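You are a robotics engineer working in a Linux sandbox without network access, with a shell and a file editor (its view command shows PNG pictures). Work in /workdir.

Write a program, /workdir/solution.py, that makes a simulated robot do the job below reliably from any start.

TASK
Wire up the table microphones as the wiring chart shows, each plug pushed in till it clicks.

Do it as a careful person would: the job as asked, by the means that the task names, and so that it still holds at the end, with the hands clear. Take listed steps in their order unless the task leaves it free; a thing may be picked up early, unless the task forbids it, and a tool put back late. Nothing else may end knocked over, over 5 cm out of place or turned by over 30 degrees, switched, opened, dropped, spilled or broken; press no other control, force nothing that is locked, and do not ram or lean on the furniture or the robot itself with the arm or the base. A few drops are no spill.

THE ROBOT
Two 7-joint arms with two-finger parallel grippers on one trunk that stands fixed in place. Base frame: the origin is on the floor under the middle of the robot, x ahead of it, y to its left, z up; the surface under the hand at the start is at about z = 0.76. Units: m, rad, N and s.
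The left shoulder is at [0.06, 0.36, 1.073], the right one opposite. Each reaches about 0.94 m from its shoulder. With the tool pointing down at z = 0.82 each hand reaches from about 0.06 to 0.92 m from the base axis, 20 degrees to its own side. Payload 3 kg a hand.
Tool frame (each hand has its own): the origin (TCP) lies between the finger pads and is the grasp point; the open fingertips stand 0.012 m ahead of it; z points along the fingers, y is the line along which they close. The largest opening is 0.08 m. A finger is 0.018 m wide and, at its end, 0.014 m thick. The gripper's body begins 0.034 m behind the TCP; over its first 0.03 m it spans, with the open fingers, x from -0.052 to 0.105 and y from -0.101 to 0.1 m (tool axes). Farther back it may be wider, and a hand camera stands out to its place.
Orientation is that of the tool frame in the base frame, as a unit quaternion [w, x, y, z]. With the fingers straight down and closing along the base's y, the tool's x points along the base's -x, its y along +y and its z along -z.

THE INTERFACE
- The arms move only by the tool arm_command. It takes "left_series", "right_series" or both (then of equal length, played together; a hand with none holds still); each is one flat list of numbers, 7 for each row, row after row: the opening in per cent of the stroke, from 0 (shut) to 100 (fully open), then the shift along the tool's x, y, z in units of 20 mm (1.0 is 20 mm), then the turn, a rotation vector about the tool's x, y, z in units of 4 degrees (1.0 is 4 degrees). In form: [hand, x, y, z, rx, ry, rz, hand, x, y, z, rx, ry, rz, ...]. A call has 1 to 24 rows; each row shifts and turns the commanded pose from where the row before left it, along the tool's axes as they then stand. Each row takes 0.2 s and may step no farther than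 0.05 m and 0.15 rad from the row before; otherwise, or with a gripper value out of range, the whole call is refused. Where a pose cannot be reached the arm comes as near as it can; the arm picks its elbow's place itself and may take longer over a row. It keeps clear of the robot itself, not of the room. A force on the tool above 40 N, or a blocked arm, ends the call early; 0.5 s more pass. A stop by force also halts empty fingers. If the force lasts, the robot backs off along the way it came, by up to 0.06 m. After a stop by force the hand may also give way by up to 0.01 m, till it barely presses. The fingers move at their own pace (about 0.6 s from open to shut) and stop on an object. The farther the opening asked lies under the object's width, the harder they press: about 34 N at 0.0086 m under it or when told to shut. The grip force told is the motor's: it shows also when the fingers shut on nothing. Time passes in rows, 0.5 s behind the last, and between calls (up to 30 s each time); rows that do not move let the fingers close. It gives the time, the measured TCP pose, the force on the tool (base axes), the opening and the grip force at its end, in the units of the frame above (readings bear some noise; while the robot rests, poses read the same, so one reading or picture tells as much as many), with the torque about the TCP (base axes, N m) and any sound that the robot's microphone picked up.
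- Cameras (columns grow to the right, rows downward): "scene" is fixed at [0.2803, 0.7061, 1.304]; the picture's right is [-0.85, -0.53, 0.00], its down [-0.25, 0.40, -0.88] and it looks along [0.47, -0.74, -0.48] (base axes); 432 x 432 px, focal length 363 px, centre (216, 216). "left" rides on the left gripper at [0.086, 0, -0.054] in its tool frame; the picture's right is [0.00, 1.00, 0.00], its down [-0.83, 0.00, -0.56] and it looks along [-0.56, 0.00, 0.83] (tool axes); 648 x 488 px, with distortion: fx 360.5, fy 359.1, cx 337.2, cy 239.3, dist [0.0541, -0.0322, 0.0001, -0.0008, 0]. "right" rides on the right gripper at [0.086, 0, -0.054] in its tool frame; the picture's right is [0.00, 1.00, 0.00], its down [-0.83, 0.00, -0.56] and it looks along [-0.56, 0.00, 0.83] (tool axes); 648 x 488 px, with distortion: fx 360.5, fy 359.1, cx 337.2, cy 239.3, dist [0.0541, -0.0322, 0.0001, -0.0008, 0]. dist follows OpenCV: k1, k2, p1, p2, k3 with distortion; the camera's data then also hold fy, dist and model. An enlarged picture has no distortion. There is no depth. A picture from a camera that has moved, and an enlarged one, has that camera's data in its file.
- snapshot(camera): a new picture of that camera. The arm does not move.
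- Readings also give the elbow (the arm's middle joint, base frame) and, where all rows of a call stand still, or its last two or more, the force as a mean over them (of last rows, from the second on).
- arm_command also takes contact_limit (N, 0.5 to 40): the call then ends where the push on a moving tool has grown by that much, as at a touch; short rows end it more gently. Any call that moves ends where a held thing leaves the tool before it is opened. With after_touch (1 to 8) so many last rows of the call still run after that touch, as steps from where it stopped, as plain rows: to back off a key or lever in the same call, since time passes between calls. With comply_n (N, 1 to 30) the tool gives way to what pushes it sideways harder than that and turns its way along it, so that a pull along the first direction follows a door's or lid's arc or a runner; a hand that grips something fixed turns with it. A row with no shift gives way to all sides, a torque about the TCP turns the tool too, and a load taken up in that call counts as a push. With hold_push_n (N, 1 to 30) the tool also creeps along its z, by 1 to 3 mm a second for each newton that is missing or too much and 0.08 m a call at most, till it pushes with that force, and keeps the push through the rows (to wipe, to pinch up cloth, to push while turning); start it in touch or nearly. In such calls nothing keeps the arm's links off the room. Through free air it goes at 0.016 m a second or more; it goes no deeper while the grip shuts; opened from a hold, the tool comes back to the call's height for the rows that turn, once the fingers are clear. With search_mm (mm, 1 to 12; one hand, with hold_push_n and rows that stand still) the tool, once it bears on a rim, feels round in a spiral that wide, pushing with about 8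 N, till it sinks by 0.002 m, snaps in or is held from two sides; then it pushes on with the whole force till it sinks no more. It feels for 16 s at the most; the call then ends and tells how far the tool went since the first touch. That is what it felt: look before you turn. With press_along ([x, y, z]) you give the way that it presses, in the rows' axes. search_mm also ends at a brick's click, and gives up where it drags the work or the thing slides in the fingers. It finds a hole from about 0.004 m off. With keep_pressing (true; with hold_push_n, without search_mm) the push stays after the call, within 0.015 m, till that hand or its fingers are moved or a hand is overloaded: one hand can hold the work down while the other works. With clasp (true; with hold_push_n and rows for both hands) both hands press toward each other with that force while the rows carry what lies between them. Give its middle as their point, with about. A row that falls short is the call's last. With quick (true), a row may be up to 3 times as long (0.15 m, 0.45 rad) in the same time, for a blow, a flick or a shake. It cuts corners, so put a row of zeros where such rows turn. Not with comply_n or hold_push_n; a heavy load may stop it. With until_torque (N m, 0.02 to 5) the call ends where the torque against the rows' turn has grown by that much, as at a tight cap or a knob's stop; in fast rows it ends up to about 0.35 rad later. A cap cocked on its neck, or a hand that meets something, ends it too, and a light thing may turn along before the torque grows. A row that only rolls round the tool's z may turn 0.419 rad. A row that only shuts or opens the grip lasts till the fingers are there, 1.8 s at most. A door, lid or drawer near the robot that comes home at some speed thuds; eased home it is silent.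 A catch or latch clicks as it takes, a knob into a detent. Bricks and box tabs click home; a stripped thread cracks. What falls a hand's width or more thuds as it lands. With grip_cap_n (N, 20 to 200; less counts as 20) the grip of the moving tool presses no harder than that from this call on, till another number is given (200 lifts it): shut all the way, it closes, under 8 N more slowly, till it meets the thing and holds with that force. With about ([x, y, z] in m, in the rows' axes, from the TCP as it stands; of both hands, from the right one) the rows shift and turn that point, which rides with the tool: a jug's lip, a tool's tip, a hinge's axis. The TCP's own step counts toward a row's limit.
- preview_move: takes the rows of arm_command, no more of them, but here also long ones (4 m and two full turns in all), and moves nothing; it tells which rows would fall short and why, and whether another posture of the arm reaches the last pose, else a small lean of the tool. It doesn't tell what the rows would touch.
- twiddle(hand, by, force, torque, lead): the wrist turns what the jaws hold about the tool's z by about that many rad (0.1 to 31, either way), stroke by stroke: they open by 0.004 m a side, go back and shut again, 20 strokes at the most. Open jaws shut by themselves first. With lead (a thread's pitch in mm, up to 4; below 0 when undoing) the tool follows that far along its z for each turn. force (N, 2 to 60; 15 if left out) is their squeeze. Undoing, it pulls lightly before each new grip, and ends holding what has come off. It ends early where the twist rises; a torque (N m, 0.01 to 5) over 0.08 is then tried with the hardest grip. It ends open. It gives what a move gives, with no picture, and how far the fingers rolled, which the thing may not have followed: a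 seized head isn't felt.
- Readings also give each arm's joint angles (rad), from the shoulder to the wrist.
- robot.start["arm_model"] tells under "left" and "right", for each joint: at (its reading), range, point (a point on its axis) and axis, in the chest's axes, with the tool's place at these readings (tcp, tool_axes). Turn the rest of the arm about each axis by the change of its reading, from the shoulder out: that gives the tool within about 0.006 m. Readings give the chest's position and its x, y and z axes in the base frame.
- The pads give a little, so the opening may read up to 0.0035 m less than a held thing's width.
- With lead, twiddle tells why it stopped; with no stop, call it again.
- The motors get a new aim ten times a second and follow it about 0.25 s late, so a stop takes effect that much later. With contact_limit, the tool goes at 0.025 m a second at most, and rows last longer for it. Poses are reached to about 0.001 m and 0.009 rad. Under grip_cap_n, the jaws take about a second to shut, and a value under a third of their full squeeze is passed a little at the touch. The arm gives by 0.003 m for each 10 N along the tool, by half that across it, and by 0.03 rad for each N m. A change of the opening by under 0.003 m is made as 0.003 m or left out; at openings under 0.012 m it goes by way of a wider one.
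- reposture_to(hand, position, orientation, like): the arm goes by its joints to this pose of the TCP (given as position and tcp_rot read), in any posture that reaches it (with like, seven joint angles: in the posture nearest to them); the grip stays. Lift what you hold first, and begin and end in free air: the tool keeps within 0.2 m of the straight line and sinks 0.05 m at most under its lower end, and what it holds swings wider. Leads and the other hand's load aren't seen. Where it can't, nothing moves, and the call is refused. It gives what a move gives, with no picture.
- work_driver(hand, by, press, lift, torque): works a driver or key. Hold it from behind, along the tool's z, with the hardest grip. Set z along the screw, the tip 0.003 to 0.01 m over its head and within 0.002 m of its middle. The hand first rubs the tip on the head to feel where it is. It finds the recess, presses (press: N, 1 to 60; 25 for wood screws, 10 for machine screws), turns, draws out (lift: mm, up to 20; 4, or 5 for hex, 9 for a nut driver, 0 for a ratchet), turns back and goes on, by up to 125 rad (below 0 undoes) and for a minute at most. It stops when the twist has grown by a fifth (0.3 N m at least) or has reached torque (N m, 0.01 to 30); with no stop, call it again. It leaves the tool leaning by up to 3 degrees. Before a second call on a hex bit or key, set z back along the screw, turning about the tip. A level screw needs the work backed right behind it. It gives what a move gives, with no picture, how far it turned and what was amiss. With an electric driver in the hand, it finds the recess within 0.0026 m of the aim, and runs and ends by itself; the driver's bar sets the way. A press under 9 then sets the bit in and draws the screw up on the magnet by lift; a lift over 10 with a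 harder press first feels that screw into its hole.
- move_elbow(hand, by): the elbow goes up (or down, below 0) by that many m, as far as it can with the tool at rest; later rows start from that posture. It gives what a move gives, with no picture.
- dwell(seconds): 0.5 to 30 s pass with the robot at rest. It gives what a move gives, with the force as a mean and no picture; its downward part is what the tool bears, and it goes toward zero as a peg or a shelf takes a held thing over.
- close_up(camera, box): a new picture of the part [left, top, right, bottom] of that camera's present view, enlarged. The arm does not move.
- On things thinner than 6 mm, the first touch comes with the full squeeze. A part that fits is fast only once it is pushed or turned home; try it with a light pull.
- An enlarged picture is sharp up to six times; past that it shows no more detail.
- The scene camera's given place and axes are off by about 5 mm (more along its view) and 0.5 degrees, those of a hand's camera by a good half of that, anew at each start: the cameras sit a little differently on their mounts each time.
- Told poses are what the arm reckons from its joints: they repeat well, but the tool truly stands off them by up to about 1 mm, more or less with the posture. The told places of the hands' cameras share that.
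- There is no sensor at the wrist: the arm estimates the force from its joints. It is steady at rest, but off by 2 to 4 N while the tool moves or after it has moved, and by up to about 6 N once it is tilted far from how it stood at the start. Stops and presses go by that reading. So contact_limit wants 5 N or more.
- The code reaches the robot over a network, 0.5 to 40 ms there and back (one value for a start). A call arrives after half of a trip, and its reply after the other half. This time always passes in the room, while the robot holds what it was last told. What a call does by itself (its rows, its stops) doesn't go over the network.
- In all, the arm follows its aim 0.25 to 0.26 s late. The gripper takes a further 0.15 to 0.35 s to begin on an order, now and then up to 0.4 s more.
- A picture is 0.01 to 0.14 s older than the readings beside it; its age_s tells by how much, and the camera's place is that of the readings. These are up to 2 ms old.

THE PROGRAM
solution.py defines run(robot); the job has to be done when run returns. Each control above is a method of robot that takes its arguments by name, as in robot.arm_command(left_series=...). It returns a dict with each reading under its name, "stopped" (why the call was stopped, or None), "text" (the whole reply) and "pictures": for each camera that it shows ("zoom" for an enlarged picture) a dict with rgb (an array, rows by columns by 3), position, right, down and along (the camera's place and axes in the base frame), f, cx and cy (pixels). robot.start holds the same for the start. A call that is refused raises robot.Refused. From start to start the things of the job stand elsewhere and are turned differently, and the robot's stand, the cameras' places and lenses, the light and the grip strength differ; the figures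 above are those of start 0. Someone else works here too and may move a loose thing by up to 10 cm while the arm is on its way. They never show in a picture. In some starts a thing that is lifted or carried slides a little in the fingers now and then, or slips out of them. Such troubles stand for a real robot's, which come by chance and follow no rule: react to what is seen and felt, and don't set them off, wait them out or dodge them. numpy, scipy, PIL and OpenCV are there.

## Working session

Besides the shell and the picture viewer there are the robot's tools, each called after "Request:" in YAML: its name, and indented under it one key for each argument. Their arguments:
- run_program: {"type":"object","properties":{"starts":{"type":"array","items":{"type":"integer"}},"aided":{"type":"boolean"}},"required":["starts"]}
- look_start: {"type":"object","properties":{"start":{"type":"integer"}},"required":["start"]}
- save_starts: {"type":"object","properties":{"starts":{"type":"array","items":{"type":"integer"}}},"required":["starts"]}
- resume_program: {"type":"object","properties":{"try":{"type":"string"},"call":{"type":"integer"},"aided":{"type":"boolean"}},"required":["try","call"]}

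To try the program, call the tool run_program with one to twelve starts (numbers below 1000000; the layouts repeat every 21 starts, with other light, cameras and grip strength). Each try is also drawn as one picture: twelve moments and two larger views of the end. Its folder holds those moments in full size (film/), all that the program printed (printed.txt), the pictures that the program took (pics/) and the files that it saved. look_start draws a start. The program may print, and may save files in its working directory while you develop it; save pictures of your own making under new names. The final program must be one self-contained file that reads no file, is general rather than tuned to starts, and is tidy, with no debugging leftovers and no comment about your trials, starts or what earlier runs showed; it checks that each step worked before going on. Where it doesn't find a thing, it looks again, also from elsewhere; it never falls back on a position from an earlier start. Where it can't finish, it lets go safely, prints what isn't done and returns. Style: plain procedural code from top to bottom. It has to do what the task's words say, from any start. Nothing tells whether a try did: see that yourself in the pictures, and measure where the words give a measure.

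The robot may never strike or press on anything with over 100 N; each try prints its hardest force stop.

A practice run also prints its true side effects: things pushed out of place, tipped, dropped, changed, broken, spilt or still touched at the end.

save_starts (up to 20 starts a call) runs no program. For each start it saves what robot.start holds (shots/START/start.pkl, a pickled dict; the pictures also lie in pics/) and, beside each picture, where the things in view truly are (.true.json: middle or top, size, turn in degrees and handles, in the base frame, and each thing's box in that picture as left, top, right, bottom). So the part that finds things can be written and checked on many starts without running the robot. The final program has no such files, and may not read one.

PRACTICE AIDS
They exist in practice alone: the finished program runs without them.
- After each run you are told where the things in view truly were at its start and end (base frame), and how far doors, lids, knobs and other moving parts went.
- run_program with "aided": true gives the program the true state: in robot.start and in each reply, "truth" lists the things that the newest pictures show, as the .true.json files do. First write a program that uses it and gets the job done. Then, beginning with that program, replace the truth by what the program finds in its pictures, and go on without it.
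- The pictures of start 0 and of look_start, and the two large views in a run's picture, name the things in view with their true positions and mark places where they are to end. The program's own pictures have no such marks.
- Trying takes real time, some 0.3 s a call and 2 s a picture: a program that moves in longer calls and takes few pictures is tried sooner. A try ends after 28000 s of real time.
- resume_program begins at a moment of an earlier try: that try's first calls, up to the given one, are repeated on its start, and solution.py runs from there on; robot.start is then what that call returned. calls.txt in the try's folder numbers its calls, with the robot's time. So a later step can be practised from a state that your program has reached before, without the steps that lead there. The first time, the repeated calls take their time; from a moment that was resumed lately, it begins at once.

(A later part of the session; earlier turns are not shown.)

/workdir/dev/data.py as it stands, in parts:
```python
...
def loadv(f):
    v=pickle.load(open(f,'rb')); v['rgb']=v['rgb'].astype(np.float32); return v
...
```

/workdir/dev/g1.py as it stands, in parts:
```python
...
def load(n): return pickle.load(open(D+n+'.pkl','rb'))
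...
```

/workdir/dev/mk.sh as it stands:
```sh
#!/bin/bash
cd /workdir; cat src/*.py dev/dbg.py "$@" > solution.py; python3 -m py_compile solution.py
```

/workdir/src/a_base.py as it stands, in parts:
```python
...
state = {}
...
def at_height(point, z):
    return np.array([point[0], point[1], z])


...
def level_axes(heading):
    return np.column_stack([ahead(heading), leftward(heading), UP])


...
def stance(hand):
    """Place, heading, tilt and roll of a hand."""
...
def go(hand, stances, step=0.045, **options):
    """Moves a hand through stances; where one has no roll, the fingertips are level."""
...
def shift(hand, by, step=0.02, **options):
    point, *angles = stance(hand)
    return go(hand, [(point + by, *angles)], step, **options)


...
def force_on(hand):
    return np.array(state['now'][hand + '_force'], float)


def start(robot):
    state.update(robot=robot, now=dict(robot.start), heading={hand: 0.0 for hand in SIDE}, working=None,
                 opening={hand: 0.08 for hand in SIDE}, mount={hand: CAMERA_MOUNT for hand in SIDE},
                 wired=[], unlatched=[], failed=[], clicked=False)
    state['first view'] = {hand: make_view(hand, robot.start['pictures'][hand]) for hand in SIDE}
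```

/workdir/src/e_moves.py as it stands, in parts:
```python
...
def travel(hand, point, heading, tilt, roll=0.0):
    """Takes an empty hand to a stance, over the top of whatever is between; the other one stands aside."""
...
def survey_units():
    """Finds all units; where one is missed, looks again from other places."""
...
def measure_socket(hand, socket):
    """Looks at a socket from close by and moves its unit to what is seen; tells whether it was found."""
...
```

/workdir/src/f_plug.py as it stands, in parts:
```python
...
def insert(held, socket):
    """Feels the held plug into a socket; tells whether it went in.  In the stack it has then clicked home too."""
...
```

```bash
cd /workdir && ls dev runs v | head -150; cat dev/t_draw.py; cat dev/data.py; nproc; free -g
```

```text
dev:
cache
charts.py
data.py
dbg.py
e1.py
e2.py
e3.py
e4.py
e4lib.py
e5.py
e6.py
e7.py
e8.py
f1.py
f2.py
f3.py
g1.py
g2.py
g3.py
lg.py
lib0.py
lib1.py
maps.py
mk.sh
mont.py
off.py
ortho.py
p1.py
p10.py
p11.py
p12.py
p2.py
p3.py
p4.py
p5.py
p6.py
p7.py
p8.py
p9.py
sh.py
t_draw.py
t_face.py
t_false.py
t_held.py
t_hover.py
t_leads.py
t_lev.py
t_ortho.py
t_plan.py
t_room.py
t_side.py
t_u2.py
t_units.py
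t_wide.py
t_zoomheld.py

runs:
002_start1
003_start0
004_start0
005_start0
006_start0
007_start0
008_start0
009_start0
010_start0
011_start0
012_start0
013_start0
013_start1
013_start2
013_start3
013_start4
013_start5
013_start6
013_start7
013_start8
013_start9
014_start0
015_start0
016_start0
017_start10
017_start11
017_start12
017_start13
017_start14
017_start21
018_start10
018_start11
018_start13
018_start21
019_start12
019_start13
019_start21
020_start13
021_start21
022_start21
023_start21
024_start21
025_start10
025_start11
025_start12
025_start13
025_start14
025_start15
025_start16
025_start17
025_start18
025_start19
026_start24
026_start28
026_start32
027_start28
028_start28
029_start28
030_start42
030_start43
030_start44
030_start46

v:
a.png
b.png
h0.png
h1.png
h2.png
h3.png
m0.png
m1.png
sc0.png
sc1.png
import sys; sys.path.insert(0,'/workdir/dev')
from data import *
g=load_src(); S=g['state']; g['dbg']=lambda *a:None; ims=[]
COL={'blue':(60,120,255),'white':(255,255,255),'red':(255,60,60)}
def px(p): return int((0.62-p[1])/0.002),int((0.88-p[0])/0.002)
def draw(units,leads,label):
    im=np.zeros((185,680,3),np.uint8)+35; im[px([.545,0])[1]:]=0
    for u in units.values():
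        a=[u['place']+k*u['size'][1]/2*g['leftward'](u['heading'])+d*u['size'][0]*g['ahead'](u['heading']) for k,d in ((-1,0),(1,0),(1,1),(-1,1))]
        cv2.fillConvexPoly(im,np.array([px(p) for p in a]),(110,110,110))
        for n in u['sockets']:
            if u['sockets'][n][2]<.8: cv2.circle(im,px(g['socket_place'](u,n)),3,COL[u['sockets'][n][0]],-1)
    for l in leads:
        c=COL[l['plugs'][0]['colour']]; cv2.polylines(im,[np.array([px(p) for p in l['cord']])],False,c,1,cv2.LINE_AA)
        for p in l['plugs']:
            cv2.line(im,px(p['place']-.013*g['ahead'](p['heading'])),px(p['place']+.018*g['ahead'](p['heading'])),c,5)
            ok=[gr for gr in g['GRIPS'] if g['hand_room'](*g['grip_stance'](p,gr))>.002]
            t='X' if not ok else ('r' if all(gr[1] for gr in ok) else '')
            cv2.putText(im,t,(px(p['place'])[0]-4,px(p['place'])[1]-6),0,.45,(255,255,0),1)
    cv2.putText(im,label,(4,20),0,0.6,(0,255,0),2); return im
def leads_of(s):
    f=f'/workdir/dev/cache/leads{s}.pkl'; over,units,true=layout(g,s)
    S.update(units=units,wired=[],failed=[],working='left',moves=0); g['note_obstacles']()
    S['table']=g['map_table']([g['mark_colours'](v) for v in over])
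    if not os.path.exists(f): pickle.dump([l for c in COL for l in g['find_leads'](c)],open(f,'wb'))
    return units,pickle.load(open(f,'rb'))
if __name__=='__main__':
    for s in range(20):
        if layout(g,s)[1]: ims.append(draw(*leads_of(s),str(s)))
    sheet(ims,2)
import sys,os; sys.path.insert(0,'/workdir/dev')
from off import *
import numpy as np, cv2
def loadv(f):
    v=pickle.load(open(f,'rb')); v['rgb']=v['rgb'].astype(np.float32); return v
def true_plugs(g,truth):
    out=[]; k=-1
    for t in truth or []:
        if 'lead' in t['name']: k+=1
        elif 'plug' in t['name']:
            c=t['name'].split()[0]; h=t['yaw']+90
            out.append({'colour':c,'heading':h,'tilt':t['tilt'],'lead':k,'place':np.array(t['centre'])-g['ahead'](h)*(g['TIP_LENGTH'][c]-g['BOOT_LENGTH'])/2})
    return out
def layout(g,s):
    f=f'/workdir/dev/cache/l{s}.pkl'
    if not os.path.exists(f):
        os.makedirs('/workdir/dev/cache',exist_ok=True)
        if s<10:
            import t_units; V=t_units.prep(s); gg=t_units.g
            units=gg['find_units']([v for n,v in V.items() if n[0]=='u' or 'right' in n]); over=[v for n,v in V.items() if n[0]=='o']; allv=list(V.values())
        else:
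            allv=[loadv(x) for x in sorted(glob.glob(f'/workdir/runs/025_start{s}/v*.pkl'))]; over=allv[4:]; units=allv[-1]['units']; gg=g
        if units:
            for u in units.values(): gg['fit_unit'](u,allv)
        plugs=[]
        for v in over:
            for p in true_plugs(g,v['truth']):
                if not any(np.linalg.norm(p['place']-q['place'])<0.004 for q in plugs): plugs.append(p)
        pickle.dump((over,units,plugs),open(f,'wb'))
    return pickle.load(open(f,'rb'))
2
               total        used        free      shared  buff/cache   available
Mem:               3           0           3           0           0           3
Swap:              0           0           0
```

View /workdir/start0/pics/000_scene.png

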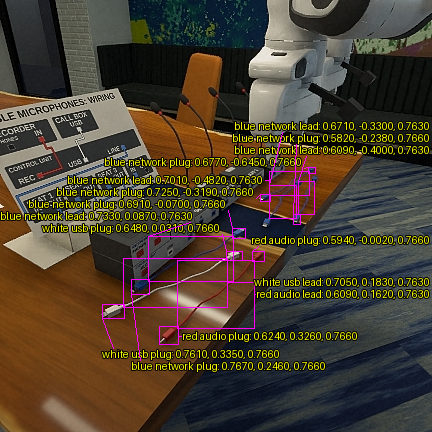

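```bash
cd /workdir && time python3 dev/t_draw.py && python3 -c "
from PIL import Image; print(Image.open('v/a.png').size)"; cat dev/off.py dev/lg.py dev/sh.py dev/maps.py dev/t_held.py dev/t_zoomheld.py
```

```text
(1360, 1850)
import sys,glob,pickle,time
def load_src(*parts):
    g={}
    for f in sorted(glob.glob('/workdir/src/*.py')):
        if not parts or f.split('/')[-1][0] in parts: exec(compile(open(f).read(),f,'exec'),g)
    return g
def L(run,name): return pickle.load(open(f'/workdir/runs/{run}/{name}.pkl','rb'))
def sheet(ims,cols,out='/workdir/v/a.png',scale=1):
    import numpy as np,cv2
    ims=[cv2.cvtColor(i,cv2.COLOR_GRAY2RGB) if i.ndim==2 else i for i in ims]
    h=max(i.shape[0] for i in ims); w=max(i.shape[1] for i in ims)
    M=np.zeros((h*((len(ims)+cols-1)//cols),w*cols,3),np.uint8)
    for k,i in enumerate(ims): M[k//cols*h:k//cols*h+i.shape[0],k%cols*w:k%cols*w+i.shape[1]]=i
    if scale!=1: M=cv2.resize(M,None,fx=scale,fy=scale,interpolation=cv2.INTER_AREA if scale<1 else cv2.INTER_CUBIC)
    cv2.imwrite(out,M[:,:,::-1])
def views_of(g,run,names):
    out=[]
    for n in names:
        p=L(run,n); hand='left' if 'left' in n else 'right'
        g['state'].setdefault('mount',{h:g['CAMERA_MOUNT'] for h in ('left','right')})
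        g['state']['now']=p['now']; v=g['make_view'](hand,p); v['name']=n; v['truth']=p['now'].get('truth'); v['told']=p['position']; out.append(v)
    return out
import sys,re,glob
for d in sorted(glob.glob(f'/workdir/runs/{sys.argv[1]}')):
    print('==',d.split('/')[-1]); t0=float(sys.argv[2]) if len(sys.argv)>2 else 0; t1=float(sys.argv[3]) if len(sys.argv)>3 else 1e9
    sq=[]; push=[]; line=''
    def flush():
        global sq,push,line
        if sq: line+=' sq'+sq[-1]; sq=[]
        if push: line+=' push '+' '.join(push[-3:]); push=[]
    for l in open(d+'/log.txt'):
        m=re.match(r'\[(\d+)\|(\d+)\|c(\d+)\] +(.*)',l.rstrip())
        if not m: continue
        t,n,c,b=m.groups()
        if not t0<=float(t)<=t1: continue
        N=[float(x) for x in re.findall(r'-?\d+\.?\d*(?:e-?\d+)?',b)]
        if re.match(r'\d+ \[',b):
            sq.append(f"{N[0]:.0f}:{N[1]:.0f}/{N[2]:.1f}"+('*' if 'SNAP' in b else f' g{N[7]:.0f}')); continue
        if b.startswith('push'): push.append(f"{N[0]:.0f}:{N[1]:.0f}"+('*' if 'True' in b else '')); continue
        flush()
        if b.startswith('SCAN'): print(line); line=f"[{t}|{n}|c{c}]"+(' NONE' if b.endswith('[]') else '')
        elif b.startswith('step'):
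            b=re.sub(r"[\[\]',]",'',re.sub(r' of .*','',b[5:])); w=b.split()
            if w[0]=='plug_up':
                m=re.search(r'(seat \d \w+|control \w+|call box USB|recorder IN) (\w)\w+ (\d+) (-?\d+) (\S+)',b)
                line+=f" {m[1].replace('seat ','S').replace('control ','')} {m[2].upper()}{m[3]}{'r' if m[4]!='0' else ''}{'b' if m[5]=='0.015' else ''} c{float(w[2]):.0f} @{float(w[3]):.2f},{float(w[4]):.2f},{float(w[5]):.0f}"
            else: line+=' '+re.sub(r'(\.\d\d)\d+',r'\1',b).replace('0.','.').replace('cost ','c')[:80]
        elif b.startswith('socket not'): line+=' |SOCKET NOT SEEN'
        elif b.startswith('socket'): line+=f" |sock {N[-3]:.0f},{N[-2]:.0f},{N[-1]:.0f}" if max(map(abs,N[-3:]))>2.5 else ''
        elif b.startswith('hover'): line+=f" |hov {N[0]:.2f}" if N[0]<0.42 else ''
        elif b.startswith('gripped'): line+=f" w{1000*N[0]:.1f}" if not (14.7<1000*N[0]<15.4 or 11.7<1000*N[0]<12.4) else ''
        elif b.startswith('carry'): line+=f" way{N[0]:.0f}" if N[0] else ''
        elif b.startswith('stopped'): line+='' if 'as much as was asked' in b else ' STOP'+('40' if 'at 40' in b else '('+b.split('hand):')[-1][:45]+')')
        elif b.startswith('touch'): line+=f" t{N[0]:.1f}"+('*' if 'True' in b else '')
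        elif b.startswith('deeper'): line+=f">{N[0]:.1f}"
        elif b.startswith('side'): line+=f" |side{n}"+(f" f{N[0]:.2f}" if N[0]<0.42 else '')+f" {N[1]:.0f},{N[2]:.1f},{N[3]:.0f}"
        elif b.startswith('squeeze'): line+=' OUTER' if 'OUTER' in b else ''
        elif b.startswith('['): pass
        else: line+=' |'+b[:110]
    flush(); print(line)
import sys; sys.path.insert(0,'/workdir/dev')
from off import *
import numpy as np, cv2, os, re
run=sys.argv[1]; pat=sys.argv[2]; cols=int(sys.argv[3]); sc=float(sys.argv[4])
ims=[]
for r in sorted(glob.glob(f'/workdir/runs/{run}')):
  for f in sorted(glob.glob(f'{r}/v*.pkl')):
    n=os.path.basename(f)[:-4]
    if re.search(pat,n):
        v=pickle.load(open(f,'rb')); im=np.ascontiguousarray(v['rgb'][::-1,::-1]); cv2.putText(im,f"{os.path.basename(r)} {n} t{v['t']:.0f}",(4,480),0,0.6,(0,255,0),2); ims.append(im)
sheet(ims,cols,scale=sc)
# maps.py RUN [regex on first view number] : true-colour top views of each scan
import sys,re; sys.path.insert(0,'/workdir/dev')
from data import *
g=load_src('a','b','c','d'); S=g['state']
r=glob.glob(f'/workdir/runs/{sys.argv[1]}')[0]; want=[int(x) for x in sys.argv[2].split(',')]; cols=int(sys.argv[3]) if len(sys.argv)>3 else 2
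fs={int(f.split('/')[-1][1:4]):f for f in glob.glob(r+'/v*.pkl')}
ims=[]
for n in want:
    V=[]; k=n
    while k in fs and fs[k].endswith('over.pkl') and len(V)<6: V.append(loadv(fs[k])); k-=1
    ys=[v['origin'][1] for v in V]
    x,y=np.meshgrid(np.arange(0.90,0.48,-0.001),np.arange(max(ys)+0.22,min(ys)-0.25,-0.001),indexing='ij'); P=np.dstack([x,y,0*x+0.765])
    best=np.full(x.shape,9.0); im=np.zeros(x.shape+(3,),np.uint8)
    for v in V:
        px=g['project'](v,P); d=np.where(g['sample'](g['clear_of_fingers'](v),px)>.99,np.linalg.norm(P-v['origin'],axis=-1),9); m=d<best
        im[m]=g['sample'](v['rgb'],px)[m]; best=np.minimum(best,d)
    cv2.putText(im,f"v{n} t{V[0]['t']:.0f} y0={max(ys)+0.22:.2f}",(4,410),0,0.6,(0,255,0),2); ims.append(im)
sheet(ims,cols,scale=float(sys.argv[4]) if len(sys.argv)>4 else 0.8)
import sys; sys.path.insert(0,'/workdir/dev')
from data import *
g=load_src('a','b','c','d')
for r in sorted(glob.glob(f'/workdir/runs/{sys.argv[1]}')):
  for f in sorted(glob.glob(r+'/v*_before.pkl')):
    v=loadv(f); T=true_plugs(g,v['truth']); h=v['held']; p,A=v['tool']; est=p+A@h['middle']; H=g['heading_of'](A[:,1])-90
    if not T: continue
    t=min(T,key=lambda t:np.linalg.norm(t['place']-est)); M=g['level_axes'](H)
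    if np.linalg.norm(t['place']-est)>0.02: continue
    U=[u for u in v['truth'] if 'plug' not in u['name'] and 'lead' not in u['name']]
    un=min(v['units'].values(),key=lambda u:np.linalg.norm(u['place']-est))
    tu=min(U,key=lambda u:np.linalg.norm((np.array(u['centre'])-un['place'])[:2]-[.06,0])) if U else None
    print(f[18:-11],h['colour'][0],round(h['tilt']),np.round(1000*(t['place']-est)@M,1),'yaw',round(g['wrap'](t['heading']-H)),'tilt',t['tilt'],'|',tu and (tu['name'][:12],np.round(1000*(np.array(tu['centre'])-un['place'])@M)[:2],round(g['wrap'](tu['yaw']-un['heading']),1)))
import sys; sys.path.insert(0,'/workdir/dev')
from data import *
g=load_src('a','b','c','d'); ims=[]
for spec in sys.argv[1:]:
    r,n=spec.split(':'); f=glob.glob(f'/workdir/runs/*{r}/v{int(n):03d}_*.pkl')[-1]; v=loadv(f); h=v['held']; p,A=v['tool']
    est=p+A@h['middle']; H=g['heading_of'](A[:,1])-90; M=g['level_axes'](H)
    c=g['project'](v,est[None])[0]; x0,y0=int(c[0])-55,int(c[1])-65
    im=cv2.resize(v['rgb'][y0:y0+110,x0:x0+110].astype(np.uint8),None,fx=3,fy=3,interpolation=cv2.INTER_CUBIC)
    C=est+g['box_corners'](np.array([.026,g['BODY_WIDTH'][h['colour']],.013])/2)@M.T
    for q in g['project'](v,C): cv2.circle(im,(int((q[0]-x0+.5)*3),int((q[1]-y0+.5)*3)),2,(0,255,0),-1)
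    T=true_plugs(g,v['truth']); t=min(T,key=lambda t:np.linalg.norm(t['place']-est)) if T else None
    im=np.ascontiguousarray(im[::-1,::-1]); cv2.putText(im,f"{spec[-9:]} {t and t['tilt']} {t and np.round(1000*(t['place']-est)@M,1)}",(2,322),0,0.45,(255,255,0),1); ims.append(im)
sheet(ims,4)
real	0m7.547s
user	0m7.637s
sys	0m0.607s
```

View /workdir/v/a.png

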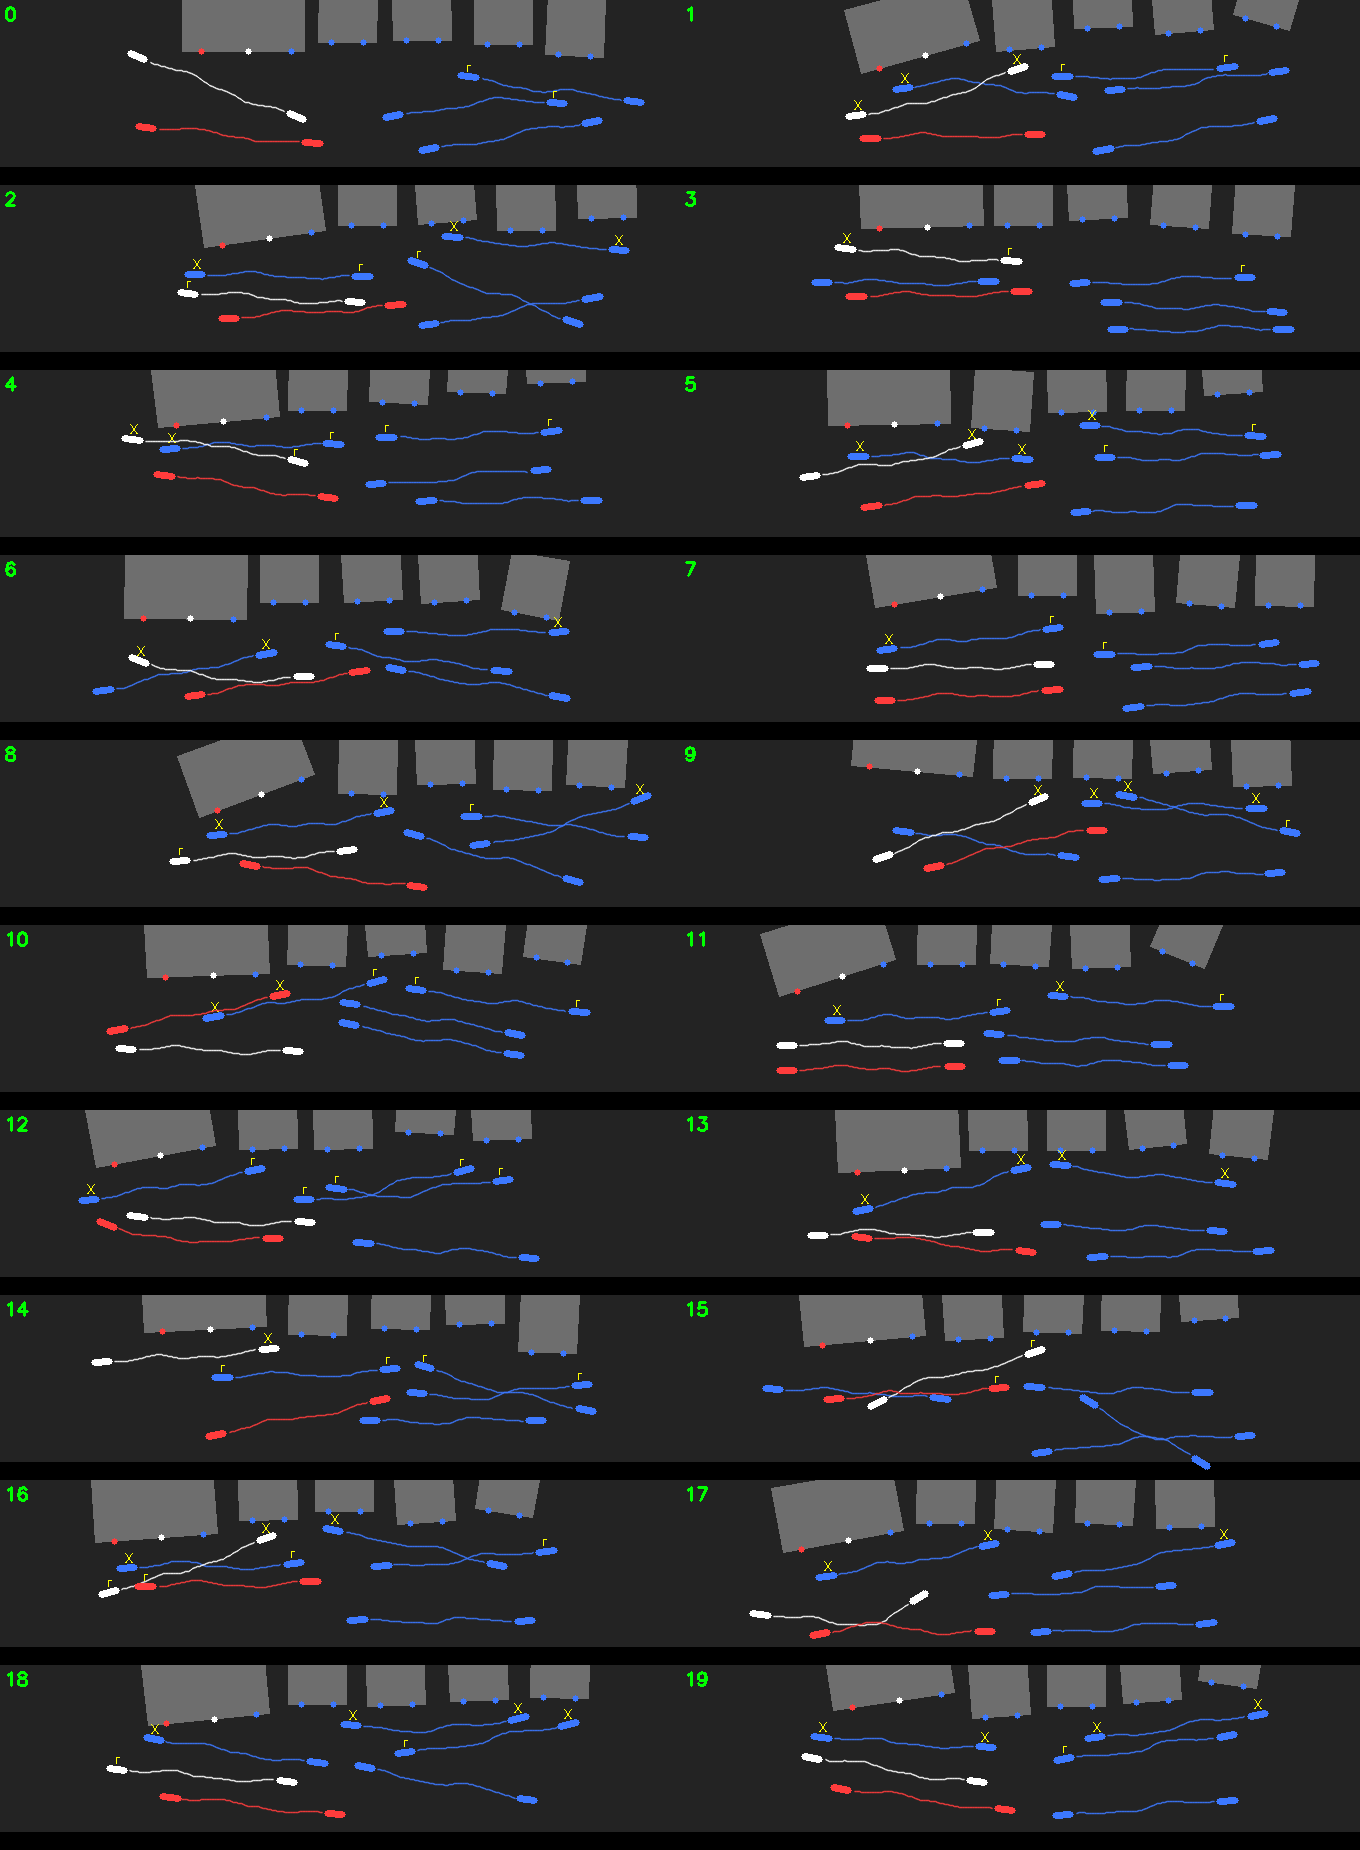

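```bash
cd /workdir && python3 dev/lg.py '030_*' | cut -c1-330
```

```text
== 030_start42

[21|7|c16] rake c12.0 left .72 .03 .77 .63 .07 .77
[38|10|c26] S1 IN L30 c12 @0.67,-0.03,-67 |sock -3,-0,1 t8.7 |side16 1,1.3,-1 sq5:-11/-12.5*
[99|19|c72] rake c14.0 left .71 .12 .77 .62 .15 .77
[117|22|c82] LINE L30 c5 @0.64,0.20,76 t8.9 push 11:7 12:11 14:10*
[161|29|c115] S1 OUT R20 c2 @0.65,-0.17,102 t8.8 |side35 -2,0.6,-1 sq7:-5/15.5*
[220|38|c160] S2 IN R20 c0 @0.66,-0.35,-86 t5.2>5.9 |side44 -1,2.1,-1 sq5:-7/-13.4*
[278|47|c205] S2 OUT R20 c3 @0.58,-0.24,100 t9.3 |side53 -1,0.7,-0 sq6:-6/14.8*
[331|56|c246] S3 IN R20 c0 @0.63,-0.49,-96 t5.6 |side62 -1,0.2,-0 sq5:-7/-14.1*
[384|65|c288] S3 OUT R10r c4 @0.73,-0.32,80 |sock 4,0,1 w15.6 t-2.2 t-0.7 t-0.7 t-0.6 t0.5 t-1.0 t-2.3
[451|72|c340] S3 OUT R20 c2 @0.58,-0.40,127 |sock 0,-19,11 |hov 0.39 w12.5 t-2.9 t-2.3 t-2.2 t-1.5 t-2.9 t-1.5 t-2.0
[518|79|c397] S4 IN R20 c7 @0.70,-0.35,-57 |sock 3,-1,-6 |hov 0.38
[540|84|c415] S4 IN R10 c10 @0.71,-0.35,-58 |hov 0.42 w12.5 t4.0>4.9 |side90 f0.02 12,5.3,10
[578|93|c446] rake c12.0 right .72 -.45 .77 .64 -.52 .77
[597|96|c456] S4 IN R20 c10 @0.67,-0.59,-67 |hov 0.39 t11.4 |side102 -1,3.9,-4 sq3:-13/-13.5 g9 STOP( the force on the tool passed its limit at 48) sq4:-14/-12.8 g0 |side103 2,-1.6,-4 sq6:-7/-13.3*
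[668|106|c514] rake c14.0 right .56 -.38 .77 .59 -.42 .77
[685|109|c524] rake c16.0 right .58 -.38 .77 .63 -.41 .77
[702|112|c534] S3 OUT R20 c4 @0.65,-0.39,16 |hov 0.33 w12.5 t3.0>3.3 |side118 f0.05 11,1.6,6
[739|121|c565] NONE
[754|127|c578] S3 OUT R10r c3 @0.73,-0.42,-67 |hov 0.33 w12.5 t0.7 t1.4 t1.5 t1.8 t1.5 t3.3 t3.7
[832|134|c636] rake c18.0 right .61 -.37 .77 .62 -.43 .77
[847|137|c646] move_plug c9.0 .61 .04 -91.5 left 20 0 .00 .00 .0 .58 -.19 -105.4
[873|142|c666] USB L30 c5 @0.66,0.12,72 |hov 0.40 t3.1 push 5:12 7:10 10:8*
[912|149|c698] call box USB L20 c1 @0.59,-0.12,-103 t1.3 push 4:8 4:12 7:11*
[949|156|c728] REC L30 c2 @0.62,0.32,84 t2.5 push 7:14 10:13 12:13*
[989|163|c761] recorder IN L20 c0 @0.59,-0.01,-94 t1.3 push 6:15 7:19 11:15* |END 11
== 030_start43

[20|7|c16] rake c12.0 left .72 .10 .77 .62 .08 .77
[37|10|c26] S1 IN L20 c7 @0.69,-0.16,-70 t5.8 |side16 0,0.7,-1 sq5:-9/-14.1 g11 STOP40 sq6:-7/-13.7 g4 |side17 5,0.3,0 sq5:-8/-12.3*
[112|20|c88] LINE L30 c4 @0.64,0.18,70 t4.8 push 10:10 11:14 13:14*
[152|27|c120] S1 OUT R10r c3 @0.73,-0.15,90 |sock 3,2,-2 t1.8 t0.8 t2.0 t1.2 t1.9 t-0.3 t2.6
[223|34|c177] S1 OUT R20 c4 @0.58,-0.23,102 t9.1 |side40 -1,-0.3,1 sq6:-8/14.3 g10 STOP40 sq7:-6/14.1 g4 |side41 6,0.2,-2 sq5:-8/14.7*
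[294|44|c235] S2 IN R20 c0 @0.62,-0.35,-93 t5.1>5.4 |side50 -1,4.7,-1 sq6:-7/-13.8*
[348|53|c280] S2 OUT R20 c2 @0.70,-0.25,97 t3.2>5.4 |side59 -2,0.1,1 sq7:-5/14.5*
[404|62|c325] S3 IN R20 c0 @0.72,-0.51,-73 t6.3 |side68 -1,-0.1,-1 sq9:-1/-15.1*
[462|71|c373] S4 IN R20 c5 @0.73,-0.39,-47 t3.1>5.9 |side77 -2,-0.5,-8 sq8:-3/-10.3*
[515|80|c420] S3 OUT R20 c3 @0.67,-0.25,108 |sock 4,2,-0 t9.5 |side86 0,-0.2,-5 sq7:-6/14.0 g10 STOP40 sq8:-4/13.7 g5 |side87 8,-0.5,-2 sq4:-11/13.4*
[590|90|c482] USB L30 c8 @0.64,0.26,73 t2.7 push 4:10 6:9 8:12*
[626|97|c514] call box USB L20 c2 @0.72,-0.08,-17 |sock -4,-1,0 t4.9 push 6:16 9:13 11:14*
[662|104|c547] REC L30 c3 @0.60,0.24,90 t7.8 push 8:9 9:12 12:8*
[699|111|c578] recorder IN L20 c1 @0.61,-0.06,-94 t11.8 push 13:9 15:9 17:10* |END 12
== 030_start44

[23|7|c16] rake c12.0 left .70 -.03 .77 .62 -.04 .77
[41|10|c26] rake c14.0 left .69 .16 .77 .62 .18 .77
[56|13|c36] S1 IN L30 c12 @0.63,-0.10,-90
[77|18|c50] rake c16.0 left .60 -.03 .77 .66 -.02 .77
[94|21|c60] S1 IN R20 c8 @0.69,-0.09,-88 way1 t4.0>4.5 |side27 -0,0.6,0 sq7:-6/-12.8*
[156|30|c108] LINE L30 c2 @0.64,0.16,88 t5.9 push 9:13 11:12 14:10*
[199|37|c142] S1 OUT R20 c3 @0.60,-0.24,100 t5.4>7.0 |side43 -0,0.0,6 sq7:-5/12.5*
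[255|46|c188] S2 IN R10 c4 @0.65,-0.40,-92 t2.3 t2.2 t3.4 t-0.8 t1.1 t0.7 t4.6
[333|53|c248] rake c12.0 right .59 -.22 .77 .59 -.28 .77
[350|56|c258] NONE
[365|62|c271] move_plug c12.9 .52 -.28 -131.5 left 10 10 .00 .00 1.0 .58 -.04 142.0 |hov 0.15
[385|66|c280] NONE
[401|72|c293] rake c16.0 left .55 -.20 .77 .60 -.23 .77
[423|75|c304] NONE
[439|81|c317] rake c18.0 right .58 -.26 .77 .58 -.20 .77
[459|84|c328] NONE
[474|90|c341] rake c2.0 left .57 -.17 .77 .62 -.20 .77
[495|93|c352] NONE
[502|96|c358] move_plug c6.7 .60 -.50 -88.5 right 20 0 .00 .00 .0 .64 -.62 -91.2
[528|101|c377] S2 OUT R20 c3 @0.69,-0.30,80 |sock -3,-3,3 t9.1 |side107 f0.41 0,0.7,-1 sq7:-6/14.5*
[581|110|c421] S3 IN R20 c0 @0.64,-0.56,-96 t6.3 |side116 -0,1.4,-0 sq6:-7/-14.6*
[633|119|c461] S4 IN R10 c6 @0.68,-0.21,154 |hov 0.26
[654|124|c473] S4 IN R10r c10 @0.68,-0.21,154 |hov 0.22
[674|129|c485] S4 IN R10r c10 @0.75,-0.62,-94 t2.2 t2.1 t1.1 t2.4 t2.2 t0.7 t1.2
[747|136|c542] S4 IN R20 c9 @0.64,-0.62,-112 t7.2 |side142 1,0.8,-1 sq5:-8/-14.0*
[804|145|c586] rake c12.0 right .72 -.41 .77 .62 -.38 .77
[822|148|c596] S3 OUT R20 c1 @0.60,-0.33,110 t7.0 |side154 -2,0.1,0 sq7:-5/14.2*
[885|157|c643] move_plug c7.3 .59 .27 103.0 left 20 0 .00 .00 .0 .66 .35 86.1
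[912|162|c663] USB L30 c4 @0.65,0.03,-96 t2.5 push 4:9 6:11 8:9*
[949|169|c694] call box USB L20 c0 @0.66,0.32,73 way1 t3.1 push 7:12 7:16 10:12*
[988|176|c725] REC L30 c6 @0.60,0.16,84 t1.9 push 7:14 7:17 11:14*
[1026|183|c758] recorder IN L20 c5 @0.62,-0.10,-93 |hov 0.40 t3.3 push 16:21 17:22 19:22 t8.4 push 16:18 17:22 19:21 t10.2 push 14:22 16:21 18:19 t12.8 push 16:-0 18:-0 18:7 t13.2 push 18:13 18:20 20:24 t13.1 push 14:-0 17:-0 19:0 t12.6 push 15:-0 17:-1 18:-1
[1170|190|c867] recorder IN L20 c0 @0.58,-0.02,-102 |sock 20,8,-5 |hov 0.38 t2.1 push 15:22 18:20 18:24 t10.3 push 14:21 15:25 16:27 t5.0 push 17:20 17:23 20:19 t13.6 push 15:-0 17:-1 18:-1 t13.4 push 16:-0 17:-0 20:-0 t13.1 push 15:-0 17:-0 19:-1 t13.0 push 15:-0 16:-0 18:-0
[1308|198|c974] recorder IN L20 c0 @0.58,0.06,-102 |SOCKET NOT SEEN
[1319|204|c986] recorder IN L20 c0 @0.58,0.06,-103 |sock 21,8,-6 |hov 0.39 t6.0 push 15:24 16:24 18:24 t7.2 push 16:24 18:23 20:24 t9.1 push 14:23 17:19 20:20 t13.9 push 15:-1 17:-1 19:-1 t13.6 push 15:-1 18:-1 19:3 t12.1 push 14:0 17:-0 18:-0 t12.9 push 16:1 17:-0 19:-1
[1458|212|c1091] recorder IN L20 c0 @0.61,0.01,-110 |sock 20,5,-5 |hov 0.38 t3.4 push 16:22 18:23 20:18 t11.0 push 16:18 17:20 18:24 t7.0 push 13:22 15:18 20:14 t13.2 push 15:-1 18:-1 19:-1 t13.2 push 15:0 17:-1 18:-2 t13.4 push 15:0 17:-0 18:-0 t12.5 push 14:-0 16:-1 18:1
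[1598|220|c1195] recorder IN L20 c0 @0.59,0.05,-136 |sock 21,4,-5 |hov 0.37 t3.6 push 15:24 17:22 18:26 t4.7 push 15:25 18:25 20:20 t6.0 push 16:20 17:21 19:21 t13.9 push 16:-0 17:-1 19:5 t14.4 push 16:-0 18:-1 t13.7 push 16:-2 17:-2 19:1 t15.0 push 17:-2 18:-1
[1743|228|c1306] recorder IN L20 c0 @0.60,0.17,-134 |sock 21,4,-6 |hov 0.35 t3.2 push 16:20 17:22 19:22 t5.8 push 16:24 17:23 18:25 t4.0 push 15:23 17:21 19:21 t13.7 push 16:-1 17:-2 19:4 t13.8 push 16:-0 18:-1 19:2 t14.1 push 16:-0 18:-1 t13.5 push 16:-1 18:-0 19:5
[1890|236|c1416] recorder IN L20 c0 @0.64,0.12,-130 |sock 22,2,-5 |hov 0.34 t5.4 push 15:20 17:21 18:23 t7.2 push 15:24 18:22 19:22 t2.6 push 14:20 16:19 19:21 t12.4 push 15:-1 17:-1 18:-2 t13.0 push 14:-0 16:-1 18:2 t13.3 push 15:-2 17:-1 18:2 t13.1 push 18:3 18:13 18:23
[2029|244|c1521] recorder IN L20 c0 @0.67,0.08,-133 |sock 22,2,-6 |hov 0.35 t2.9 push 17:21 18:22 18:13 t5.6 push 15:23 17:25 18:21 t1.1 push 16:20 18:13 18:13 t5.7 push 18:20 18:18 18:22 t2.5 push 18:23 18:23 18:22 t12.5 push 15:-1 17:-1 18:1 t12.6 push 14:-1 16:-1 18:-2
[2193|252|c1654] recorder IN L30 c1 @0.67,0.16,-150 |sock 23,0,-5 |hov 0.38 t12.1 push 15:18 16:20 18:21 t7.9 push 16:13 17:19 20:14 t10.8 push 14:14 16:17 18:17 t11.6 push 16:15 18:20 19:19 t10.0 push 15:17 18:20 20:14 t5.2 push 15:20 18:20 20:21 t-0.2 push 14:22 17:18 19:21
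[2347|260|c1772] rake c12.0 left .71 .29 .77 .71 .20 .77 |END 10
== 030_start46

[25|7|c16] rake c12.0 left .74 .05 .77 .64 .05 .77
[42|10|c26] S1 IN L20 c11 @0.67,-0.04,-67 |hov 0.42 t2.9>5.1 |side16 -3,0.8,-7 sq8:-2/-9.5*
[106|19|c74] rake c14.0 left .70 .18 .77 .62 .18 .77
[121|22|c84] LINE L30 c4 @0.64,0.25,72 w15.4 t-0.2 push 6:17 8:18 10:17*
[164|29|c117] S1 OUT R20 c3 @0.65,-0.14,96 |sock 0,3,-1 t6.7 |side35 0,-1.2,3 sq7:-4/13.8*
[223|38|c163] S2 IN R20 c1 @0.66,-0.29,-86 t6.7 |side44 0,-0.8,-1 sq7:-4/-12.9*
[280|47|c207] S2 OUT R20 c3 @0.62,-0.23,90 t8.7 |side53 0,0.2,1 sq5:-7/14.4*
[333|56|c247] S3 IN R20 c0 @0.62,-0.44,-100 t9.2 |side62 1,0.1,0 sq5:-7/-14.2*
[388|65|c290] move_plug c6.9 .75 -.48 -85.5 right 10 10 .00 .00 1.0 .64 -.64 -104.3 w15.6
[415|70|c310] S3 OUT R20 c1 @0.73,-0.33,72 t4.3>5.9 |side76 -1,-0.6,2 sq8:-4/14.0*
[474|79|c356] S4 IN R20 c0 @0.64,-0.60,-102 t7.9 |side85 1,1.0,-1 sq5:-7/-14.4*
[530|88|c397] move_plug c6.9 .61 .02 -88.5 left 20 0 .00 .00 .0 .58 -.09 -107.8 w15.6
[556|93|c417] USB L30 c2 @0.68,0.22,70 |hov 0.41 t2.4 push 4:21 4:26 4:30 t2.1 push 3:19 3:23 4:27 t2.4 push 3:17 4:20 5:27 t2.9 push 4:17 4:21 5:26 t2.1 push 4:20 4:24 5:29 t2.6 push 3:22 3:26 3:28 t0.8 push 1:19 1:25 2:28
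[676|100|c517] USB L30 c4 @0.61,0.23,77 t3.5 push 4:21 4:26 4:29 t3.8 push 4:20 4:24 4:32 t1.8 push 5:18 5:22 6:26 t4.5 push 6:22 6:25 7:33 t3.6 push 6:17 6:22 6:28 t4.6 push 5:21 5:24 5:30 t2.8 push 3:20 3:26 3:28
[799|107|c618] USB L30 c3 @0.67,0.27,73 |hov 0.41 t3.3 push 5:14 7:14 10:13*
[835|114|c646] call box USB L20 c2 @0.57,-0.07,-104 t2.7 push 6:15 6:20 10:16*
[875|121|c679] NONE
[888|127|c692] NONE
[902|133|c705] NONE |END 10
```

```bash
cd /workdir && awk -F'[][|]' '$2>=1026 && $2<=1075' runs/030_start44/log.txt | cut -c1-170; echo; awk -F'[][|]' '$2>=989 && $2<=1030' runs/030_start42/log.txt | cut -c1-170; python3 - <<'E'
import sys; sys.path.insert(0,'/workdir/dev')
from data import *
for f in sorted(glob.glob('/workdir/runs/030_start44/v18[4-9]*.pkl')+glob.glob('/workdir/runs/030_start44/v19[1-4]*.pkl')):
    v=loadv(f); print(f[-16:], [(t['name'][:14],t['centre'],t['yaw'],t.get('tilt')) for t in v['truth'] if 'lead' not in t['name'] and 'blue' not in t['name'] and 'white' not in t['name'] and 'seat' not in t['name']][:4])
E
```

```text
[1026|183|c758] SCAN ['control REC', 'recorder IN'] ['control REC'] [[6, 30]]
[1026|183|c758]  step plug_up cost 5.4 [[[0.623, -0.096], -93.0], [[0.748, 0.173], 8.1], 'recorder IN', 'left', [20, 0, 0.005, 0.0055, 0.0]] of [5.4, 12.0, inf]
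[1028|184|c760]   socket recorder IN left moved [-0.082, -0.053] turned -0.25
[1032|185|c762]   hover left red fit 0.397 [0.131, 4.5] 1.7
[1038|185|c768]   gripped 0.0119 [0.13, 0.344, 13.9] [[0.623, -0.087, 0.78], -91.4, 20.0, -0.0008] [0.6, -1.2, -1.3]
[1039|186|c770]   carry way 0 0.0165
[1048|187|c775]    stopped left stopped in row 11 (left hand): the force on the tool changed by as much as was asked; the commanded pose now lies on the row's line, as fa
[1048|187|c775]    touch 3.3 0 0 [2.5, 0.3, -1.6] False
[1049|187|c776]      push 3.3 3.6 False
[1050|187|c777]      push 4.4 4.5 False
[1051|187|c778]      push 5.9 7.5 False
[1052|187|c779]      push 6.4 11.0 False
[1053|187|c780]      push 7.4 13.9 False
[1054|187|c781]      push 8.0 19.9 False
[1055|187|c782]      push 9.3 24.4 False
[1056|187|c783]      push 11.1 23.8 False
[1058|187|c784]      push 13.5 20.5 False
[1059|187|c785]      push 15.6 20.6 False
[1060|187|c786]      push 17.4 21.9 False
[1061|187|c787]      push 19.4 21.9 False
[1070|187|c793]    stopped left stopped in row 17 (left hand): the force on the tool changed by as much as was asked; the commanded pose now lies on the row's line, as fa
[1070|187|c793]    touch 8.4 0 -1.0 [1.4, 1.1, 0.0] False
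[1071|187|c794]      push 8.6 2.4 False
[1072|187|c795]      push 11.4 2.4 False
[1073|187|c796]      push 12.2 5.9 False
[1074|187|c797]      push 14.9 4.2 False
[1075|187|c798]      push 15.3 9.9 False

[989|163|c761] SCAN ['control REC', 'recorder IN'] ['control REC'] [[3, 33]]
[989|163|c761]  step plug_up cost 0.264 [[[0.592, -0.0148], -94.5], [[0.763, 0.217], 0.407], 'recorder IN', 'left', [20, 0, 0.005, 0.0055, 0.0]] of [0.3, inf]
[992|164|c763]   socket recorder IN left moved [0.556, 0.241] turned 0.0
[996|165|c765]   hover left red fit 0.466 [-0.517, 4.2] 1.2
[1000|165|c769]   gripped 0.0121 [-0.198, 0.166, 14.6] [[0.592, -0.0054, 0.78], -93.4, 20.1, 0.515] [2.4, -1.4, -0.7]
[1001|166|c771]   carry way 0 0.0258
[1010|167|c777]    stopped left stopped in row 9 (left hand): the force on the tool changed by as much as was asked; the commanded pose now lies on the row's line, as far
[1010|167|c777]    touch 1.3 0 0 [1.3, -0.0, -1.6] False
[1011|167|c778]      push 1.4 2.6 False
[1012|167|c779]      push 3.5 3.7 False
[1013|167|c780]      push 4.8 6.6 False
[1014|167|c781]      push 5.5 10.9 False
[1015|167|c782]      push 6.3 15.3 False
[1017|167|c783]      push 7.0 19.0 False
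[1018|167|c784]      push 10.8 15.4 True
[1021|167|c787] END 11
/v184_socket.pkl [('red audio plug', [0.749, 0.173, 0.784], -82.0, 91), ('red audio plug', [0.622, -0.096, 0.766], 178.0, 90)]
4/v185_hover.pkl [('red audio plug', [0.749, 0.173, 0.784], -82.0, 91), ('red audio plug', [0.622, -0.096, 0.766], 178.0, 90)]
/v186_lifted.pkl [('red audio plug', [0.749, 0.173, 0.784], -81.0, 91), ('red audio plug', [0.622, -0.096, 0.807], 179.0, 90)]
/v187_before.pkl [('red audio plug', [0.749, 0.173, 0.784], -82.0, 91), ('red audio plug', [0.72, 0.117, 0.841], -82.0, 90)]
44/v188_over.pkl [('red audio plug', [0.773, 0.181, 0.784], -87.0, 90), ('red audio plug', [0.582, -0.02, 0.766], 169.0, 90)]
44/v189_over.pkl [('red audio plug', [0.773, 0.181, 0.784], -87.0, 90), ('red audio plug', [0.582, -0.02, 0.766], 169.0, 90)]
/v191_socket.pkl [('red audio plug', [0.773, 0.181, 0.784], -87.0, 90), ('red audio plug', [0.582, -0.02, 0.766], 169.0, 90)]
/v192_socket.pkl [('red audio plug', [0.773, 0.181, 0.784], -87.0, 90), ('red audio plug', [0.582, -0.02, 0.766], 169.0, 90)]
4/v193_hover.pkl [('red audio plug', [0.773, 0.181, 0.784], -87.0, 90), ('red audio plug', [0.582, -0.02, 0.766], 169.0, 90)]
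/v194_lifted.pkl [('red audio plug', [0.773, 0.181, 0.784], -87.0, 90), ('red audio plug', [0.582, -0.02, 0.806], 169.0, 90)]
```

```bash
cd /workdir && ls runs/030_start44 | grep -v pkl; cat runs/030_start44/printed.txt | head; python3 - <<'E'
import json,glob
f=sorted(glob.glob('/workdir/shots/*/pics/*scene*.true.json'))[0]
for t in json.load(open(f)) if isinstance(json.load(open(f)),list) else json.load(open(f)).get('things',[]): print(str(t)[:260])
E
```

```text
calls.txt
film
film.png
log.txt
pics
printed.txt
solution.py
Not plugged in: seat 2 IN, recorder IN
{'name': 'red audio lead', 'centre': [0.609, 0.162, 0.763], 'corners': [[0.596, 0.021, 0.766], [0.622, 0.303, 0.766], [0.622, 0.303, 0.766], [0.596, 0.021, 0.766]], 'top_z': 0.766, 'box': [177, 260, 254, 328]}
{'name': 'red audio plug', 'centre': [0.624, 0.326, 0.766], 'size': [0.013, 0.013, 0.05], 'yaw': -5.0, 'tilt': 90, 'foot_top_z': [0.76, 0.773], 'box': [159, 326, 178, 344]}
{'name': 'red audio plug', 'centre': [0.594, -0.002, 0.766], 'size': [0.013, 0.013, 0.05], 'yaw': 175.0, 'tilt': 90, 'foot_top_z': [0.76, 0.773], 'box': [252, 251, 264, 261]}
{'name': 'white usb lead', 'centre': [0.705, 0.183, 0.763], 'corners': [[0.655, 0.05, 0.766], [0.754, 0.316, 0.766], [0.754, 0.316, 0.766], [0.655, 0.05, 0.766]], 'top_z': 0.766, 'box': [123, 258, 227, 307]}
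{'name': 'white usb plug', 'centre': [0.761, 0.335, 0.766], 'size': [0.016, 0.013, 0.045], 'yaw': -20.0, 'tilt': 90, 'foot_top_z': [0.76, 0.773], 'box': [102, 304, 124, 318]}
{'name': 'white usb plug', 'centre': [0.648, 0.031, 0.766], 'size': [0.016, 0.013, 0.045], 'yaw': 160.0, 'tilt': 90, 'foot_top_z': [0.76, 0.773], 'box': [226, 251, 242, 260]}
{'name': 'blue network lead', 'centre': [0.733, 0.087, 0.763], 'corners': [[0.695, -0.048, 0.766], [0.766, 0.224, 0.766], [0.766, 0.224, 0.766], [0.695, -0.048, 0.766]], 'top_z': 0.766, 'box': [148, 236, 233, 281]}
{'name': 'blue network plug', 'centre': [0.767, 0.246, 0.766], 'size': [0.016, 0.013, 0.049], 'yaw': -4.0, 'tilt': 90, 'foot_top_z': [0.76, 0.773], 'box': [131, 279, 149, 294]}
{'name': 'blue network plug', 'centre': [0.691, -0.07, 0.766], 'size': [0.016, 0.013, 0.049], 'yaw': 170.0, 'tilt': 90, 'foot_top_z': [0.76, 0.773], 'box': [232, 228, 245, 238]}
{'name': 'blue network lead', 'centre': [0.701, -0.482, 0.763], 'corners': [[0.68, -0.622, 0.766], [0.722, -0.342, 0.766], [0.722, -0.342, 0.766], [0.68, -0.622, 0.766]], 'top_z': 0.766, 'box': [269, 171, 309, 195]}
{'name': 'blue network plug', 'centre': [0.725, -0.319, 0.766], 'size': [0.016, 0.013, 0.049], 'yaw': -9.0, 'tilt': 90, 'foot_top_z': [0.76, 0.773], 'box': [260, 194, 270, 201]}
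{'name': 'blue network plug', 'centre': [0.677, -0.645, 0.766], 'size': [0.016, 0.013, 0.049], 'yaw': 171.0, 'tilt': 90, 'foot_top_z': [0.76, 0.773], 'box': [308, 167, 315, 173]}
{'name': 'blue network lead', 'centre': [0.609, -0.4, 0.763], 'corners': [[0.632, -0.54, 0.766], [0.632, -0.54, 0.766], [0.586, -0.26, 0.766], [0.586, -0.26, 0.766]], 'top_z': 0.766, 'box': [298, 181, 314, 214]}
{'name': 'blue network plug', 'centre': [0.582, -0.238, 0.766], 'size': [0.016, 0.013, 0.049], 'yaw': 9.0, 'tilt': 90, 'foot_top_z': [0.76, 0.773], 'box': [293, 214, 300, 224]}
{'name': 'blue network plug', 'centre': [0.635, -0.563, 0.766], 'size': [0.016, 0.013, 0.049], 'yaw': -171.0, 'tilt': 90, 'foot_top_z': [0.76, 0.773]}
{'name': 'blue network lead', 'centre': [0.671, -0.33, 0.763], 'corners': [[0.675, -0.471, 0.766], [0.675, -0.471, 0.766], [0.652, -0.189, 0.766], [0.652, -0.189, 0.766]], 'top_z': 0.766, 'box': [269, 185, 296, 218]}
```

```bash
cd /workdir && cat > dev/q1.py <<'E'

def run(robot):
    start(robot)
    survey_units()
    u = state['units']['stack']; A = level_axes(u['heading']); hand = 'left'
    for left, z in ((0.115, 0.79), (-0.035, 0.79), (0.005, 0.845)):
        measure_socket(hand, 'control USB')
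        state['opening'][hand] = 0.0
        p = at_height(u['place'] + A @ [-0.0138 - 0.012, left, 0], z + 0.006)
        travel(hand, p + A @ [-0.02, 0, 0], u['heading'], 30)
        go(hand, [(p + A @ [0.008, 0, 0], u['heading'], 30)], 0.01)
        out = []; top = 0
        for k in range(10):
            r = shift(hand, 0.002 * A[:, 0], 0.002)
            f = force_on(hand) @ A
            out.append(f"{1000 * (stance(hand)[0] - p) @ A[:, 0] - 12:.1f}:{-f[0]:.0f}/{f[2]:.0f}")
            if r['stopped'] or -f[0] > 35: break
        print(left, z, ' '.join(out))
        shift(hand, -0.03 * A[:, 0])
E
dev/mk.sh dev/q1.py
```

```text
(no output)
```

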